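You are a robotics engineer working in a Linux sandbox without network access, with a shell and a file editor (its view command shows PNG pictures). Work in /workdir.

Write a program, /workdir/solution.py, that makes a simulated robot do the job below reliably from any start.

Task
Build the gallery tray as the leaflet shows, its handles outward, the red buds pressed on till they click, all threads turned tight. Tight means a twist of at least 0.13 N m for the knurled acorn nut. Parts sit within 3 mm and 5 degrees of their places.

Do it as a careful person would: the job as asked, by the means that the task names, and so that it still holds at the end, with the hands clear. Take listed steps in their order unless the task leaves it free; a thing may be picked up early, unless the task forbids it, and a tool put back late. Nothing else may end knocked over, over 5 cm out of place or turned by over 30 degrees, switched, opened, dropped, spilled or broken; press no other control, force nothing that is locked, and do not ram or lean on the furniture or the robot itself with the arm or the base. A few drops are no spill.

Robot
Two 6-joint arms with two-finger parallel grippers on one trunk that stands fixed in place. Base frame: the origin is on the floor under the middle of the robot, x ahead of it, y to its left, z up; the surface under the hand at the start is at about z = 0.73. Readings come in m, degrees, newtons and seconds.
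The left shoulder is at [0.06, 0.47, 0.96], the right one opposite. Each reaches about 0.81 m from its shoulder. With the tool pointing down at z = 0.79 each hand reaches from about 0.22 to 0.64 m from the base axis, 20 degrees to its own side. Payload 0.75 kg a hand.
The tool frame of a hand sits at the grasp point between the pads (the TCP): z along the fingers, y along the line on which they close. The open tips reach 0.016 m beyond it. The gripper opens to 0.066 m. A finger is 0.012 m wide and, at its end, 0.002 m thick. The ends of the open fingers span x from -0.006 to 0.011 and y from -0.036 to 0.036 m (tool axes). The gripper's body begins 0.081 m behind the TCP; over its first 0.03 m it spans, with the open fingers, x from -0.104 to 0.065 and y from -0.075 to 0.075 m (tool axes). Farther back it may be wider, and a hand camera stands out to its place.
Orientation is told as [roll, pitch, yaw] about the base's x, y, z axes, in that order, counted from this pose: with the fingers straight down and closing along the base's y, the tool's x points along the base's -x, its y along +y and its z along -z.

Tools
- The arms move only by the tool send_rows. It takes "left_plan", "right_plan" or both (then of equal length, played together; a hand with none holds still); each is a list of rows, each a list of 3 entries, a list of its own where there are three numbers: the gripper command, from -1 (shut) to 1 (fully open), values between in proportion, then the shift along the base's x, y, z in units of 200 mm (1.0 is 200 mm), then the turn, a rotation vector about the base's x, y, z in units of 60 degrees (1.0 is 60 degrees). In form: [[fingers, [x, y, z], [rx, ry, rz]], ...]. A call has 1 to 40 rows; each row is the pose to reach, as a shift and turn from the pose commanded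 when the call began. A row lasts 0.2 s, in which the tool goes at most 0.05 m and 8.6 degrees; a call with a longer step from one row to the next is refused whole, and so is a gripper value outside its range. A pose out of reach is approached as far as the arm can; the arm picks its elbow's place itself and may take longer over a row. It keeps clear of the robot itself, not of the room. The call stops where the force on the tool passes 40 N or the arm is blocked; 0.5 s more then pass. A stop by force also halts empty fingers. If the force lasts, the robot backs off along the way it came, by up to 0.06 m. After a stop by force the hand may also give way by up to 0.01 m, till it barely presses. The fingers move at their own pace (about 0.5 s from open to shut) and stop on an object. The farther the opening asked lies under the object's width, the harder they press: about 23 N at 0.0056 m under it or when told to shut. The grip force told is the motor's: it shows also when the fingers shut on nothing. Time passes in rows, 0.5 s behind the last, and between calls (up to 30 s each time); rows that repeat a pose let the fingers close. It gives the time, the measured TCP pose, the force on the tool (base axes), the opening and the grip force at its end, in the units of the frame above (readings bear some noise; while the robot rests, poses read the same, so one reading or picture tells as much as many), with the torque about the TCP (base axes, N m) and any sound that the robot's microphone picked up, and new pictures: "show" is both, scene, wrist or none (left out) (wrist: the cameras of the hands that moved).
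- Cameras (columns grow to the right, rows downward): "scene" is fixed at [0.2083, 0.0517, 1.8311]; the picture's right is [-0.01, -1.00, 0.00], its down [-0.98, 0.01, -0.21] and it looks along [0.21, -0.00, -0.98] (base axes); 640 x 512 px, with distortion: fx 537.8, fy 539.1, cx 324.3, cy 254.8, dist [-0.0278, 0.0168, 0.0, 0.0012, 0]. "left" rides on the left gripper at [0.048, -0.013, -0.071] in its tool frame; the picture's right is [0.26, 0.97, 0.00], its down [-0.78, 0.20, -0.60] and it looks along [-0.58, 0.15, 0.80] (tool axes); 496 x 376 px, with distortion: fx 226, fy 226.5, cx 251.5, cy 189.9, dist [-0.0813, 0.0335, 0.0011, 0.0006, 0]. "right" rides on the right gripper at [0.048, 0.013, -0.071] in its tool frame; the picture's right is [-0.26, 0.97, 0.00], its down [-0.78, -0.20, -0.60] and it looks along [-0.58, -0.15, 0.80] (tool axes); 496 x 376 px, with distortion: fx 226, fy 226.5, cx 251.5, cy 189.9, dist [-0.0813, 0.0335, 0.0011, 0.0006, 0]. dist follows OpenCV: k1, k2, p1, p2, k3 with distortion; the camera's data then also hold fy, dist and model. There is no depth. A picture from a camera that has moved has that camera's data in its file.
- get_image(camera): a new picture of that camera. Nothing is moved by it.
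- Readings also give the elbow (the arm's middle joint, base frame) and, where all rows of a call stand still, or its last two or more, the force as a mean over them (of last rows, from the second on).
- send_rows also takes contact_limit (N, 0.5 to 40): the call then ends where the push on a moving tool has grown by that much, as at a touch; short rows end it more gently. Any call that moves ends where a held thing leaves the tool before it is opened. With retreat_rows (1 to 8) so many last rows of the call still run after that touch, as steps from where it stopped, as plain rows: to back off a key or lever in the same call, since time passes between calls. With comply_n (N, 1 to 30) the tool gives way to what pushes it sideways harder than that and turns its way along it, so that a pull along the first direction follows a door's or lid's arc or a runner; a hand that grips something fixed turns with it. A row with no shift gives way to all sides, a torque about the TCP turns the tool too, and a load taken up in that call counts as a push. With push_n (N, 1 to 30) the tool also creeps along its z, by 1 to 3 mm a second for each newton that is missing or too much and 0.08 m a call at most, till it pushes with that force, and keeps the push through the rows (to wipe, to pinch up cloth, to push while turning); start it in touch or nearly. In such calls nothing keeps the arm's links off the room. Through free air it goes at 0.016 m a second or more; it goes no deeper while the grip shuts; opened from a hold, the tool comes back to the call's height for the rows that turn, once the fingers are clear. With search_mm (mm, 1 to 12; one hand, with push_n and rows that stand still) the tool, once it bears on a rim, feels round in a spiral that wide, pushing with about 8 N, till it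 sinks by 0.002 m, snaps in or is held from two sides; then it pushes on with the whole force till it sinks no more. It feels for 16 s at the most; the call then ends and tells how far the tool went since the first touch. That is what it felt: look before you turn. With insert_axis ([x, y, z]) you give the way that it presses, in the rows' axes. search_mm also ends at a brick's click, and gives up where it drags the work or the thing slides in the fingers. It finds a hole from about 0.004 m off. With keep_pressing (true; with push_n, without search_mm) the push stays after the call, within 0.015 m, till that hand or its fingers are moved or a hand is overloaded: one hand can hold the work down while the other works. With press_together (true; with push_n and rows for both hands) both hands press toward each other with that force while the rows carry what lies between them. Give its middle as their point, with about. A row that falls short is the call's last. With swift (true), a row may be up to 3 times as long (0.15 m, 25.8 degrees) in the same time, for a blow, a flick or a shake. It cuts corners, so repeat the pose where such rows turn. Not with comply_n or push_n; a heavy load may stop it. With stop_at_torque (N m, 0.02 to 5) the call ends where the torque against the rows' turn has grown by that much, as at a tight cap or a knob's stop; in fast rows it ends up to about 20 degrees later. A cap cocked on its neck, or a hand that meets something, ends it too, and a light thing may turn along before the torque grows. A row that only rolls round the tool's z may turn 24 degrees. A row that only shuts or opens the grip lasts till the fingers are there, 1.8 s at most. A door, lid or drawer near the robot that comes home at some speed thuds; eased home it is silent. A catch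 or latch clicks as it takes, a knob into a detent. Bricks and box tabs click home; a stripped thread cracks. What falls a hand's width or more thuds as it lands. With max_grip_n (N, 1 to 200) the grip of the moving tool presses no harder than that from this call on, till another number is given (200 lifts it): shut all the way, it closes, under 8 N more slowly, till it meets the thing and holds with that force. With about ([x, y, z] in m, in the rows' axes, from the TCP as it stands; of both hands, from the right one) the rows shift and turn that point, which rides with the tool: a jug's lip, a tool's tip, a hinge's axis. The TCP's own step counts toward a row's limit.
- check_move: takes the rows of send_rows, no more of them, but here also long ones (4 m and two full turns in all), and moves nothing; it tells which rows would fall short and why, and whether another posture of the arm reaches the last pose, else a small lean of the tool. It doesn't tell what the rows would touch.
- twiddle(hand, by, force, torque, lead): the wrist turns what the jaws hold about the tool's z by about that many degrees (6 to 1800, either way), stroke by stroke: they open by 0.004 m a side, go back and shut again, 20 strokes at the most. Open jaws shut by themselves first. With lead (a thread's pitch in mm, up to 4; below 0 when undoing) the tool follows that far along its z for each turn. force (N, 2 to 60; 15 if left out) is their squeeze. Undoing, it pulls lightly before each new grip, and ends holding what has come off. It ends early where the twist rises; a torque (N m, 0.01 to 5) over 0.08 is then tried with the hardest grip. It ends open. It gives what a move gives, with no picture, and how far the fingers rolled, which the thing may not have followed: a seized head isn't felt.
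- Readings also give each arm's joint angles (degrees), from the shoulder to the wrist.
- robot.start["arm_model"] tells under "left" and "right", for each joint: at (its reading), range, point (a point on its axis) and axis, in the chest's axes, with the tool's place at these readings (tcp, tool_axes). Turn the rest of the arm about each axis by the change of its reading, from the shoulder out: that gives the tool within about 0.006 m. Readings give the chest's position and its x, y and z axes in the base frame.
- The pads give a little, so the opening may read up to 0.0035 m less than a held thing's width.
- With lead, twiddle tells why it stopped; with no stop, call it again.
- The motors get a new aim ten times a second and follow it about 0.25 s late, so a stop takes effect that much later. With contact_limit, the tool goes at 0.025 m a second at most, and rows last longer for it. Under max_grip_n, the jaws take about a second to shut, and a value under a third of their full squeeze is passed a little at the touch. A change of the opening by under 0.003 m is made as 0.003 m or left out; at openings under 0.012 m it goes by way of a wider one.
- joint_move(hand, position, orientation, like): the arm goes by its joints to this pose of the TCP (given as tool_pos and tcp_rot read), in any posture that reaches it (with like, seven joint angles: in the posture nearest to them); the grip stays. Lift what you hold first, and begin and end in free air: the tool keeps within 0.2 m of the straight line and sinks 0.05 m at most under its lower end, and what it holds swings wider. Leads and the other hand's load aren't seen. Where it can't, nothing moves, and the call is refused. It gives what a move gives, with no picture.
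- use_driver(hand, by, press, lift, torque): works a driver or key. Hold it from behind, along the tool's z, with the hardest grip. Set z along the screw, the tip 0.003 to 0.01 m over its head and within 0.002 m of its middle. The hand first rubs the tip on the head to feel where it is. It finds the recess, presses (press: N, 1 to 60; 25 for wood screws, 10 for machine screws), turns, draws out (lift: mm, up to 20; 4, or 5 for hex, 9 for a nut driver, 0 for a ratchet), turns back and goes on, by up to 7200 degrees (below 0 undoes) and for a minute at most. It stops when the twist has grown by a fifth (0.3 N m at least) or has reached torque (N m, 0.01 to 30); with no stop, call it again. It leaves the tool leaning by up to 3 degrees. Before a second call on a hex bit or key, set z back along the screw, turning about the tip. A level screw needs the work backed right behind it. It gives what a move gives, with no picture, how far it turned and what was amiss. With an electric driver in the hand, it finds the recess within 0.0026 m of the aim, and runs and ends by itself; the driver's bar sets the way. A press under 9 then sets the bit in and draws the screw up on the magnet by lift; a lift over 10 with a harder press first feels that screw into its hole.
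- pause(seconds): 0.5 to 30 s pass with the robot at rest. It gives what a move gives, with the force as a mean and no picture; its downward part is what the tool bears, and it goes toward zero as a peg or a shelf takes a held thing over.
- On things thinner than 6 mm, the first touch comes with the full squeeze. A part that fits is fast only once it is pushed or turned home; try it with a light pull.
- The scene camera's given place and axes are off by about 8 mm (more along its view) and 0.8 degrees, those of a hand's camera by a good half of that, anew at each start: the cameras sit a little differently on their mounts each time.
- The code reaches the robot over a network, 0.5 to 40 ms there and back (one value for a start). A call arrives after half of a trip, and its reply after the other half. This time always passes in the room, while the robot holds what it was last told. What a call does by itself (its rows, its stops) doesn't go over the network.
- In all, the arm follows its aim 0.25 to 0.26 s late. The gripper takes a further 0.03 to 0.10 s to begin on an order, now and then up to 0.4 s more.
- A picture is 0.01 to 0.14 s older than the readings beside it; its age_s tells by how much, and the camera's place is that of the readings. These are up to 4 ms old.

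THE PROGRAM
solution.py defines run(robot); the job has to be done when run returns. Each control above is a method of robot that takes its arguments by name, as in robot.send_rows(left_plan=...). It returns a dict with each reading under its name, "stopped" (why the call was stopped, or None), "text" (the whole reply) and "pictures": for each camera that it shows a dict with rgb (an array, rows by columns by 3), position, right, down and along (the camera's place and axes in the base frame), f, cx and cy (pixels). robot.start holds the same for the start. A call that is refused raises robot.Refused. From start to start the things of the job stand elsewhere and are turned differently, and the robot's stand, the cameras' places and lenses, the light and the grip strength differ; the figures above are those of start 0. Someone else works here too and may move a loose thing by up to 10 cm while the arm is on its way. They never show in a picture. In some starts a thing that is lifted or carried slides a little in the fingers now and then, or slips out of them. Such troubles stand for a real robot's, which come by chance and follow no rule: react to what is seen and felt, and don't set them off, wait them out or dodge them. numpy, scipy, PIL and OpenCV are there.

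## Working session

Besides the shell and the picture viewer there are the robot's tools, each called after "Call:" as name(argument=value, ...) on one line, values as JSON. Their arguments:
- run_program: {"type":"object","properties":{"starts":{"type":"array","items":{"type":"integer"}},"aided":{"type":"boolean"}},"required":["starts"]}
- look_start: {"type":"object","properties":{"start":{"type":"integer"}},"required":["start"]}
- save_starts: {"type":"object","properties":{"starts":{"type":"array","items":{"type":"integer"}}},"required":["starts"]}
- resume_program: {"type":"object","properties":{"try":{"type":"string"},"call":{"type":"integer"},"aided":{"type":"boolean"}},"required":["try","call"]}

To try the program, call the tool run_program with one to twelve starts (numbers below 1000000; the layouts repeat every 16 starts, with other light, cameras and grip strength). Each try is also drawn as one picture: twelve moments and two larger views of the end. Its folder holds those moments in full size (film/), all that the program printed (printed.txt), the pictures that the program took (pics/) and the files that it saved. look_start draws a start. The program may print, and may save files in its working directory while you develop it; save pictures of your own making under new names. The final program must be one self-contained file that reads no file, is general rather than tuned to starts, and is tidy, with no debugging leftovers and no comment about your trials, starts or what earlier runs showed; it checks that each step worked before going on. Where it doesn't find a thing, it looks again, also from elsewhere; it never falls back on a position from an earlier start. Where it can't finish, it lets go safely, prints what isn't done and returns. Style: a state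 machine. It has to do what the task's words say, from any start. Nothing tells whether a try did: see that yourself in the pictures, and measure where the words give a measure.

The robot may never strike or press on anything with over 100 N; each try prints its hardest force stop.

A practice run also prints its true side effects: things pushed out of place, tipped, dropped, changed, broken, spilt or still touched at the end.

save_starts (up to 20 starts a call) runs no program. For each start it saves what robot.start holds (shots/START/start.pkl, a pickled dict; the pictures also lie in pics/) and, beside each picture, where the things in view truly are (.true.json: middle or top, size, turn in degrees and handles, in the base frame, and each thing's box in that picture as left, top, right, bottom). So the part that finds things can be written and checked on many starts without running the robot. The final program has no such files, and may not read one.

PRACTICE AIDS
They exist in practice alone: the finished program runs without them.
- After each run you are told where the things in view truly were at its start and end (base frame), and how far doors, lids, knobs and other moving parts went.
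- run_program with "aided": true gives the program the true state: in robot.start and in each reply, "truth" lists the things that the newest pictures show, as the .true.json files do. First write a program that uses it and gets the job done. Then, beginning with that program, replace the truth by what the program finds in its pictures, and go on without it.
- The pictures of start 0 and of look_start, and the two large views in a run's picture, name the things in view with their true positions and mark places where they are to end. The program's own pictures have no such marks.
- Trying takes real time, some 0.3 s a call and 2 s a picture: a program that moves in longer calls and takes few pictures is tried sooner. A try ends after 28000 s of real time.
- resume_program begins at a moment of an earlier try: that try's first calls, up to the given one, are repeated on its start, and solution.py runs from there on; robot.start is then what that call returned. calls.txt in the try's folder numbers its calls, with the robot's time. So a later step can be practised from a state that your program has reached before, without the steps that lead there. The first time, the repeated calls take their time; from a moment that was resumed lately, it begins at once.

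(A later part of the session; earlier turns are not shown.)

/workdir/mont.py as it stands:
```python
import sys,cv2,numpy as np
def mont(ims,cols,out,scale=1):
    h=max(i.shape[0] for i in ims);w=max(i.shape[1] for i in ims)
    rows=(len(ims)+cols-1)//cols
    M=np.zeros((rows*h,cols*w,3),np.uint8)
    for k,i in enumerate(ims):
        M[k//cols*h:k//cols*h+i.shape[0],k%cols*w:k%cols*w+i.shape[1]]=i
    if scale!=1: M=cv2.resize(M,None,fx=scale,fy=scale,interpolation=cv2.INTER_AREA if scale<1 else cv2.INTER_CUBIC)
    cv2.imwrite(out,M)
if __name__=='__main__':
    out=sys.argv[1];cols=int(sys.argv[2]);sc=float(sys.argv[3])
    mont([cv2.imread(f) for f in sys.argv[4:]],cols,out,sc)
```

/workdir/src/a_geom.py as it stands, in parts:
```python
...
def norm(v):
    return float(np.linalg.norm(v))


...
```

```bash
cd /workdir && cat lab.py && sed -n 1,200p l1.py && cat lay.py
```

```text
from shp import *
import pickle,g0,efit,mdl,time
from efit import prep,drop,match,grad,edge_at
PAL=np.array([[0,0,0],[60,60,60],[0,90,0],[255,220,150],[160,120,60],[255,0,255],[120,40,40],[255,140,0],[255,255,0],[150,150,0],[180,220,255],[70,100,160],[0,200,200],[0,0,255],[255,255,255],[255,170,200],[150,70,120],[0,255,0],[0,140,90],[200,255,120],[255,0,0],[130,0,60],[90,0,160]],'u1')
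def fing(c):
    Rt=c.R@c.he[0].T;pt=c.c-Rt@c.he[1];w=c.st[c.name+'_opening']/2
    return [('finger+',Rt,pt+Rt[:,1]*w),('finger-',Rt,pt-Rt[:,1]*w)]
_R={}
def allrays(c):
    k=(tuple(c.f),tuple(c.pp))
    if k not in _R:
        if len(_R)>3: _R.clear()
        v,u=np.mgrid[:376,:496];_R[k]=unit(c.rays(np.c_[u.ravel(),v.ravel()])@c.R)
    return _R[k]
_F={}
def fmask(c):
    """0 free, 1 unsure, 2 finger"""
    w=round(c.st[c.name+'_opening']*2000)/2000;k=(tuple(c.he[1]),w)
    if k not in _F:
        if len(_F)>60: _F.clear()
        r=allrays(c).reshape(376,496,3)[1::3,1::3];sh=r.shape[:2];r=(r.reshape(-1,3)@c.he[0].T).astype('f4');out=[]
        for grow in(1.5,-1.):
            m=np.zeros(len(r),bool)
            for s in(1,-1):
                sol=mdl.Finger(s,grow);o=((c.he[1]-[0,s*w/2,0])*1e3).astype('f4');t0,t1=mdl.span(sol,o,r);t0=np.maximum(t0,0);j=np.flatnonzero(t1>t0)
                t=t0[j,None]+(t1-t0)[j,None]*(np.arange(60,dtype='f4')+.5)/60;m[j]|=(sol.sdf(o+t[...,None].astype('f4')*r[j,None])<0).any(1)
            out.append(cv2.resize(m.reshape(sh).astype('u1'),None,fx=3,fy=3,interpolation=0))
        out=[np.pad(o,((0,1),(0,1)),'edge') for o in out];K=np.ones((5,5),'u1')
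        _F[k]=cv2.dilate(out[0],K)+cv2.erode(out[1],K)
    return _F[k]
def samples(M,c,things,idx,fm=None):
    """visible outline samples of things[idx]: list of (local points, normals, weights, keep-mask data)"""
    out=[];U=[]
    for i in idx:
        kind,R,p=things[i];Pl,S,K=outline(M,kind,R,p,c.c);P=Pl@R.T+p;Q=(P-c.c)@c.R;uv=c.pc(Q);t=c.proj(P+S@R.T*.01)-uv;s=np.linalg.norm(t,axis=1)+1e-9
        ok=(Q[:,2]>.02)&(Q[:,2]<.6)&(np.hypot(Q[:,0],Q[:,1])<1.7*Q[:,2])&(uv[:,0]>2)&(uv[:,0]<493)&(uv[:,1]>2)&(uv[:,1]<373)
        ok&=np.diff(np.r_[0,np.floor(np.cumsum(np.minimum(s*100/2.5,1)*ok))])>0;k=np.flatnonzero(ok)
        if fm is not None: k=k[fm[uv[k,1].astype(int),uv[k,0].astype(int)]==0]
        n=np.c_[t[k,1],-t[k,0]]/s[k,None];out.append((i,k,Pl[k],n,np.linalg.norm(Q[k],axis=1),K));U.append(np.stack([uv[k]-.6*n,uv[k]+.6*n],1))
    U=np.concatenate(U)
    if not len(U): return [(i,Pl,n,k,K) for i,k,Pl,n,d,K in out]
    D,C,W=[a.reshape(-1,2) for a in cast(M,things,c.c,unit(c.rays(U.reshape(-1,2))))];j=0;res=[]
    for i,k,Pl,n,d,K in out:
        s=slice(j,j+len(k));j+=len(k);ok=(C[s,0]!=C[s,1])&(W[s]==i).any(1)&(D[s].min(1)>d-.004);res.append((i,Pl[ok],n[ok],k[ok],K))
    return res
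def label(M,c,things):
    r=allrays(c)@c.R.T;d,cl,w=cast(M,things+fing(c),c.c,r);return cl.reshape(376,496).astype('u1'),d.reshape(376,496),w.reshape(376,496)
def overlay(c,L,s=2):
    im=cv2.resize(c.rgb,None,fx=s,fy=s,interpolation=cv2.INTER_CUBIC);L=cv2.resize(L,None,fx=s,fy=s,interpolation=0)
    e=np.zeros(L.shape,bool);e[1:]|=L[1:]!=L[:-1];e[:,1:]|=L[:,1:]!=L[:,:-1];im[e]=(0,255,255);return im[...,::-1]
from lab import *
import sys,glob,os
from scipy.ndimage import maximum_filter
if os.path.exists('v/G.pkl'): G.update(pickle.load(open('v/G.pkl','rb')))
M=build(G)
class I:
    def __init__(s,kind,R,p,views): s.kind,s.R,s.p,s.views=kind,R,np.array(p,float),views;s.R0,s.p0=R.copy(),s.p.copy();s.sp=.001;s.sr=.015
    def t(s): return s.kind,s.R,s.p
def scene(c,Is): L=[o for o in Is if c.i in o.views];return L,[o.t() for o in L]+fing(c)
def prep2(c):
    if not hasattr(c,'g2'): prep(c);c.g2=(c.gx.astype('f2'),c.gy.astype('f2'))
    elif not hasattr(c,'gx'): c.gx,c.gy=c.g2[0].astype('f4'),c.g2[1].astype('f4')
def best_views(P,p,views,n):
    V=[]
    for c in P:
        if c.i not in views or c.q[0]<.45: continue
        Q=(p-c.c)@c.R;u=c.pc(Q)
        if Q[2]>.04 and 12<u[0]<484 and 12<u[1]<364 and c.fm[max(int(u[1])-8,0):int(u[1])+9,max(int(u[0])-8,0):int(u[0])+9].max()==0: V.append((norm(Q),c.i))
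    return [P[i] for _,i in sorted(V)[:n]]
def refine(kind,R,p,V,Ls,sp,sr):
    p0,R0=p.copy(),R.copy()
    for L in Ls:
        pr=np.r_[[1/sp]*3,[1/sr]*3]**2;A=np.diag(pr);b=pr*np.r_[p0-p,turn_of(R0@R.T)];sc=[]
        for c in V:
            _,Pl,n,_,_=samples(M,c,[(kind,R,p)],[0],c.fm)[0]
            if len(Pl)<3: continue
            Pw=Pl@R.T+p;off,w=match(c,Pw,n,L);w=w/(1+(off/(.35*L))**2);g=grad(c,Pw,n);J=np.c_[g,np.cross(Pw-p,g)];A+=J.T@(J*w[:,None]);b+=J.T@(w*off);sc+=list(np.minimum(edge_at(c,c.proj(Pw)[:,None],n[:,None]),.05)[:,0])
        x=np.linalg.solve(A,b);p=p+x[:3];R=turn(x[3:])@R
    return np.mean(sc) if sc else 0,R,p
def search(kind,cands,V,sp):
    S=[refine(kind,R,p,V[:4],(4,3),sp,.1) for R,p in cands];S.sort(key=lambda s:-s[0])
    S=[refine(kind,R,p,V,(3,3,2,2,1.5,1.5),sp,.15) for _,R,p in S[:4]];return max(S,key=lambda s:s[0])
def ba(P,Is,Ls):
    for L in Ls:
        n=6*len(Is);A=np.zeros((n,n));b=np.zeros(n);keep=[]
        for j,o in enumerate(Is):
            pr=np.r_[[1/o.sp]*3,[1/o.sr]*3]**2*2;k=np.arange(6*j,6*j+6);A[k,k]+=pr;b[k]+=pr*np.r_[o.p0-o.p,turn_of(o.R0@o.R.T)]
        for c in P:
            prep2(c);Ob,T=scene(c,Is);C=np.diag(np.r_[[1/.004]*3,[1/.03]*3]**2);d=np.zeros(6);B=np.zeros((6,n));good=tot=0;c.obs=[]
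            for i,Pl,nn,k,K in samples(M,c,T,range(len(Ob)),c.fm):
                if len(Pl)<3: continue
                o=Ob[i];Pw=Pl@o.R.T+o.p;off,w=match(c,Pw,nn,L);good+=((w>0)&(abs(off)<.7)).sum();tot+=len(w);w=w/(1+(off/(.3*L))**2);g=grad(c,Pw,nn)
                Jc=-np.c_[g,np.cross(Pw-c.c,g)];Jo=np.c_[g,np.cross(Pw-o.p,g)];j=6*Is.index(o);s=slice(j,j+6);C+=Jc.T@(Jc*w[:,None]);d+=Jc.T@(w*off)
                if c.q[0]>.4: A[s,s]+=Jo.T@(Jo*w[:,None]);b[s]+=Jo.T@(w*off);B[:,s]+=Jc.T@(Jo*w[:,None])
            drop(c);Ci=np.linalg.inv(C);A-=B.T@Ci@B;b-=B.T@Ci@d;keep.append((Ci,B,d));c.q=(good/max(tot,1),good)
        x=np.linalg.solve(A,b)
        for j,o in enumerate(Is): o.p=o.p+x[6*j:][:3];o.R=turn(x[6*j+3:][:3])@o.R
        for c,(Ci,B,d) in zip(P,keep): y=Ci@(d-B@x);c.c=c.c+y[:3];c.R=turn(y[3:])@c.R
def lying(kind,c,tilt,yaw=0):
    off=np.array(dict(efit.NAMES.values())[kind])*MM
    Rs=[turn(level(a*DEG)*tilt*DEG)@rot_z(yaw*DEG) for a in range(0,180 if kind=='baluster' and tilt>80 else 360,20)];return [(R,c-R@off) for R in Rs]
def init(run):
    P=pickle.load(open(f'v/{run}.pkl','rb'));D={}
    for i,c in enumerate(P):
        c.i=i;c.fm=fmask(c)
        for t in c.truth:
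            if t['name'] not in efit.NAMES: continue
            for k in D:
                if k[0]==t['name'] and abs(np.array(k[1])-t['centre']).max()<.0015 and abs(k[3]-t['tilt'])<3 and abs((k[2]-t['yaw']+180)%360-180)<(3 if k[3]<5 else 400): D[k].append(i);break
            else: D[t['name'],tuple(t['centre']),t['yaw'],t['tilt']]=[i]
    Is=[I('mat',P[0].mat.R,P[0].mat.p,set(range(len(P))))];Is[0].sp=.003
    for (name,c,yaw,tilt),v in D.items():
        kind,off=efit.NAMES[name];c=np.array(c);R=rot_z(yaw*DEG);views=set(range(min(v),max(v)+1));p=c-R@np.array(off)*MM
        if tilt>1:
            V=best_views(P,c,views,8)
            if kind=='frame': R=turn([0,tilt*DEG,0])@R;p=c-R@np.array(off)*MM
            elif not V: print('unseen',kind,c);continue
            else:
                for x in V: prep2(x)
                s,R,p=search(kind,lying(kind,c,tilt,yaw),V,.001)
                for x in V: drop(x)
        o=I(kind,R,p,views);Is.append(o)
        if tilt>1: o.sr=.1;o.sp=.002
    for o in Is[1:]:
        same=[x for x in Is if x.kind==o.kind]
        if len(same)<={'baluster':6,'nut':3,'rosette':2,'handle':2}.get(o.kind,1): o.views=set(range(len(P)))
    X,Y=np.meshgrid(np.arange(.22,.7,.002),np.arange(-.45,.58,.002),indexing='ij');W=np.stack([X,Y,X*0+.747],-1);acc=np.zeros((2,*X.shape));cnt=np.zeros(X.shape)+.5
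    for c in P:
        if c.q[0]<.4: continue
        g=c.rgb.astype('f4')+8;c.red=(g[...,0]>1.9*g[...,1])&(g[...,0]>90)&(abs(g[...,1]-g[...,2])<.25*g[...,1]+4);gold=(g[...,1]>1.9*g[...,2])&(g[...,1]>.62*g[...,0])&(g[...,0]>g[...,1])&(g[...,0]>70)
        Q=(W-c.c)@c.R;u=c.pc(Q).round().astype(int);ok=(Q[...,2]>.03)&(np.hypot(Q[...,0],Q[...,1])<1.6*Q[...,2])&(u[...,0]>=0)&(u[...,0]<496)&(u[...,1]>=0)&(u[...,1]<376)&(np.linalg.norm(Q,axis=-1)<.4);u[~ok]=0
        L=cv2.dilate((label(M,c,scene(c,Is)[1][1:-2])[0]>0).astype('u1'),np.ones((3,3)));ok&=((c.fm==0)&(L==0))[u[...,1],u[...,0]];cnt+=ok;acc[0]+=ok&c.red[u[...,1],u[...,0]];acc[1]+=ok&gold[u[...,1],u[...,0]]
    for kind,a,thr in(('bud',acc[0],.25),('nut',acc[1],.15)):
        a=cv2.GaussianBlur(a/np.maximum(cnt,3),(0,0),2);pk=np.argwhere((a==maximum_filter(a,9))&(a>thr));pk=sorted(pk,key=lambda k:-a[tuple(k)])[:3]
        for k in pk:
            c=W[tuple(k)].copy();loc=(c-Is[0].p)@Is[0].R;z=.74 if abs(loc[0])<.438 and abs(loc[1])<.164 else .73;r=.0077 if kind=='bud' else .009
            V=best_views(P,c,set(range(len(P))),8)
            if not V: continue
            for x in V: prep2(x)
            s,R,p=search(kind,lying(kind,np.r_[c[:2],z+r],90)+[(np.eye(3),np.r_[c[:2],z])],V,.003)
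            for x in V: drop(x)
            print('  ',kind,round(a[tuple(k)],2),round(s,4),p.round(3),R[:,2].round(2))
            if s>.02: o=I(kind,R,p,set(range(len(P))));o.sp=.003;o.sr=.1;o.found=True;Is.append(o)
    return P,Is
def save(run,P,Is):
    for c in P:
        for k in('g2','gx','gy','red','obs'): c.__dict__.pop(k,None)
    pickle.dump((P,Is),open(f'v/L{run}.pkl','wb'))
if __name__=='__main__':
    import l1
    for run in sys.argv[1:]:
        t=time.time();P,Is=l1.init(run);ba(P,Is,(3,2.5,2,1.5));print(run,len(Is),time.time()-t,np.percentile([c.q[0] for c in P],[5,25,50,75]).round(2),flush=True);save(run,P,Is)
import pickle,numpy as np,cv2,glob
from g0 import *
ims=[]
for s in range(16):
    P=pickle.load(open(glob.glob(f'v/00*start{s+16}.pkl')[0],'rb'));T={}
    st=pickle.load(open(f'shots/{s}/start.pkl','rb'))
    L=list(st['truth']) if 'truth' in st else []
    for c in P: L+=c.truth
    K=[]
    for t in L:
        if not any(t['name']==k['name'] and np.linalg.norm(np.subtract(t['centre'],k['centre']))<(.012 if t['size'][0]<.05 else .05) for k in K): K.append(t)
    im=np.full((215,480,3),255,'u1');U=lambda p:(int((.66-p[1])*420),int((.73-p[0])*420))
    def rect(c,R,a,b,col,th=1): cv2.polylines(im,[np.array([U(np.array(c)+R@[x*a,y*b,0]) for x,y in((1,1),(1,-1),(-1,-1),(-1,1))])],True,col,th)
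    m=P[0].mat;rect(m.p,m.R,.438,.164,(0,160,0))
    for y in(.47,-.47): cv2.circle(im,U([.06,y]),int(.585*420),(200,200,200))
    for t in K:
        n=t['name'];c=t['centre'];R=Rz(t['yaw'])
        if 'frame' in n: rect(c,R,.12,.08,(0,0,0),2)
        elif 'plate' in n: rect(c,R,.1325,.0925,(0,0,160),2)
        elif 'rail' in n: rect(c,R,.124,.079,(0,160,200),2)
        elif 'handle' in n: rect(c,R,.025,.054,(120,120,120));cv2.circle(im,U(c+R@[.02,0,0]),2,(0,0,0),-1)
        else:
            col={'balu':(255,0,0),'rose':(200,0,200),'knur':(0,170,255),'enam':(0,0,255)}.get(n[:4])
            if col: cv2.circle(im,U(c),4,col,-1 if t['tilt']<5 else 1)
    cv2.putText(im,str(s),(5,20),0,.6,(0,0,0));ims.append(im)
from mont import mont
mont(ims,3,'v/a.png')
```

```bash
cd /workdir && cat > mklay.py <<'E'
from l1 import *
from collections import Counter
out={}
for f in sorted(glob.glob('v/L00[45]*.pkl')):
    P,Is=pickle.load(open(f,'rb'));n=int(f.split('start')[1][:-4]);L=[]
    for o in sorted(Is,key=lambda o:min(o.views)):
        lim={'mat':1,'frame':1,'plate':1,'rail':1,'handle':2,'baluster':6,'nut':4,'rosette':2,'bud':2}[o.kind]
        if sum(k==o.kind for k,_,_ in L)<lim and not any(k==o.kind and np.linalg.norm(p-o.p)<.012 for k,_,p in L): L.append((o.kind,o.R,o.p))
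    out[n]=L;print(n,len(L),dict(Counter(k for k,_,_ in L)))
pickle.dump(out,open('v/lay.pkl','wb'))
E
python mklay.py; python -c "
import pickle,numpy as np
np.set_printoptions(precision=4,suppress=True,linewidth=200)
O=pickle.load(open('v/off.pkl','rb'));print(O[16,'left'])
s=pickle.load(open('shots/0/start.pkl','rb'));print({k:v for k,v in s.items() if k not in('pictures','arm_model','truth','text')});print({k:v for k,v in s['pictures']['left'].items() if k!='rgb'});print(s['truth'][:2])
"; ls shots; head -30 runs/022_start16/calls.txt | cut -c1-200; ls runs/022_start16
```

```text
16 20 {'mat': 1, 'frame': 1, 'plate': 1, 'baluster': 6, 'rail': 1, 'handle': 2, 'rosette': 2, 'nut': 4, 'bud': 2}
17 20 {'mat': 1, 'frame': 1, 'plate': 1, 'baluster': 6, 'rail': 1, 'handle': 2, 'rosette': 2, 'nut': 4, 'bud': 2}
18 20 {'mat': 1, 'frame': 1, 'plate': 1, 'baluster': 6, 'rail': 1, 'handle': 2, 'rosette': 2, 'nut': 4, 'bud': 2}
19 20 {'mat': 1, 'frame': 1, 'plate': 1, 'baluster': 6, 'rail': 1, 'handle': 2, 'rosette': 2, 'nut': 4, 'bud': 2}
20 20 {'mat': 1, 'frame': 1, 'plate': 1, 'baluster': 6, 'rail': 1, 'handle': 2, 'rosette': 2, 'nut': 4, 'bud': 2}
21 20 {'mat': 1, 'frame': 1, 'plate': 1, 'baluster': 6, 'rail': 1, 'handle': 2, 'rosette': 2, 'nut': 4, 'bud': 2}
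22 20 {'mat': 1, 'frame': 1, 'plate': 1, 'baluster': 6, 'rail': 1, 'handle': 2, 'rosette': 2, 'nut': 4, 'bud': 2}
23 20 {'mat': 1, 'frame': 1, 'plate': 1, 'baluster': 6, 'rail': 1, 'handle': 2, 'rosette': 2, 'nut': 4, 'bud': 2}
24 20 {'mat': 1, 'frame': 1, 'plate': 1, 'baluster': 6, 'rail': 1, 'handle': 2, 'rosette': 2, 'nut': 4, 'bud': 2}
25 20 {'mat': 1, 'frame': 1, 'plate': 1, 'baluster': 6, 'rail': 1, 'handle': 2, 'rosette': 2, 'nut': 4, 'bud': 2}
26 20 {'mat': 1, 'frame': 1, 'plate': 1, 'baluster': 6, 'rail': 1, 'handle': 2, 'rosette': 2, 'nut': 4, 'bud': 2}
27 20 {'mat': 1, 'frame': 1, 'plate': 1, 'baluster': 6, 'rail': 1, 'handle': 2, 'rosette': 2, 'nut': 4, 'bud': 2}
28 20 {'mat': 1, 'frame': 1, 'plate': 1, 'baluster': 6, 'rail': 1, 'handle': 2, 'rosette': 2, 'nut': 4, 'bud': 2}
29 20 {'mat': 1, 'frame': 1, 'plate': 1, 'baluster': 6, 'rail': 1, 'handle': 2, 'rosette': 2, 'nut': 4, 'bud': 2}
30 20 {'mat': 1, 'frame': 1, 'plate': 1, 'baluster': 6, 'rail': 1, 'handle': 2, 'rosette': 2, 'nut': 4, 'bud': 2}
31 20 {'mat': 1, 'frame': 1, 'plate': 1, 'baluster': 6, 'rail': 1, 'handle': 2, 'rosette': 2, 'nut': 4, 'bud': 2}
(array([ 0.0232,  0.0015, -0.0067, -0.0714, -0.0192, -0.0431, -0.0053, -0.0029, -0.0005]), (array([[ 0.2534, -0.777 , -0.5762],
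       [ 0.9674,  0.2022,  0.1528],
       [-0.0022, -0.5961,  0.8029]]), array([ 0.0464, -0.0169, -0.0716])))
{'stopped': None, 't': 0.0, 'left_tool_pos': [0.3323, 0.1198, 0.9987], 'left_tcp_rot': [1.1, 0.9, -0.1], 'left_force': [-0.2, 0.1, 0.6], 'left_wrist_torque': [0.01, 0.01, 0.01], 'left_opening': 0.0659, 'left_finger_force': 0.0, 'left_joint angles': [52.1, 18.1, 0.0, 77.2, 0.0, 86.1, 51.9], 'left_elbow': [0.1521, 0.352, 1.2269], 'right_tool_pos': [0.3704, -0.1911, 1.0053], 'right_tcp_rot': [-0.8, 0.9, 0.3], 'right_force': [0.1, 0.4, 0.2], 'right_wrist_torque': [0.01, 0.0, 0.02], 'right_opening': 0.0659, 'right_finger_force': 0.0, 'right_joint angles': [41.9, 12.6, 0.0, 84.1, 0.0, 84.6, 41.5], 'right_elbow': [0.152, -0.387, 1.2401], 'chest position': [-0.0001, -0.0, 0.9601], 'chest axes': [[1.0, 0.0004, 0.0], [-0.0004, 1.0, 0.0], [0.0, 0.0, 1.0]]}
{'position': array([0.2856, 0.1065, 1.0709]), 'right': array([-0.2518,  0.9675,  0.0234]), 'down': array([0.785 , 0.19  , 0.5896]), 'along': array([ 0.566 ,  0.1669, -0.8073]), 'f': 226.0, 'cx': 251.5, 'cy': 189.9, 'fy': 226.5, 'dist': array([-0.0813,  0.0335,  0.0011,  0.0006,  0.    ]), 'model': 'radial', 'age_s': 0.079}
0
1
10
11
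12
13
14
15
2
3
4
5
6
7
8
9
1 2.0 s send_rows
2 3.1 s send_rows
3 4.0 s send_rows
4 5.0 s send_rows
5 5.9 s send_rows
6 6.8 s send_rows
7 6.8 s get_image
8 8.3 s send_rows
9 9.3 s send_rows
10 9.3 s get_image
11 10.8 s send_rows
12 12.6 s send_rows
13 13.7 s send_rows
14 14.6 s send_rows
15 15.6 s send_rows
16 16.6 s send_rows
17 16.6 s get_image
18 16.6 s get_image
19 29.7 s send_rows
20 29.7 s get_image
21 29.8 s get_image
22 32.3 s send_rows
23 33.4 s send_rows
24 34.6 s send_rows
25 35.5 s send_rows
26 35.5 s get_image
27 35.5 s get_image
28 47.4 s send_rows
29 47.4 s get_image
30 47.5 s get_image
calls.txt
film
film.png
log.pkl
pics
printed.txt
solution.pyTraceback (most recent call last):
  File "<string>", line 5, in <module>
    s=pickle.load(open('shots/0/start.pkl','rb'));print({k:v for k,v in s.items() if k not in('pictures','arm_model','truth','text')});print({k:v for k,v in s['pictures']['left'].items() if k!='rgb'});print(s['truth'][:2])
                                                                                                                                                                                                               ~^^^^^^^^^
KeyError: 'truth'
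```

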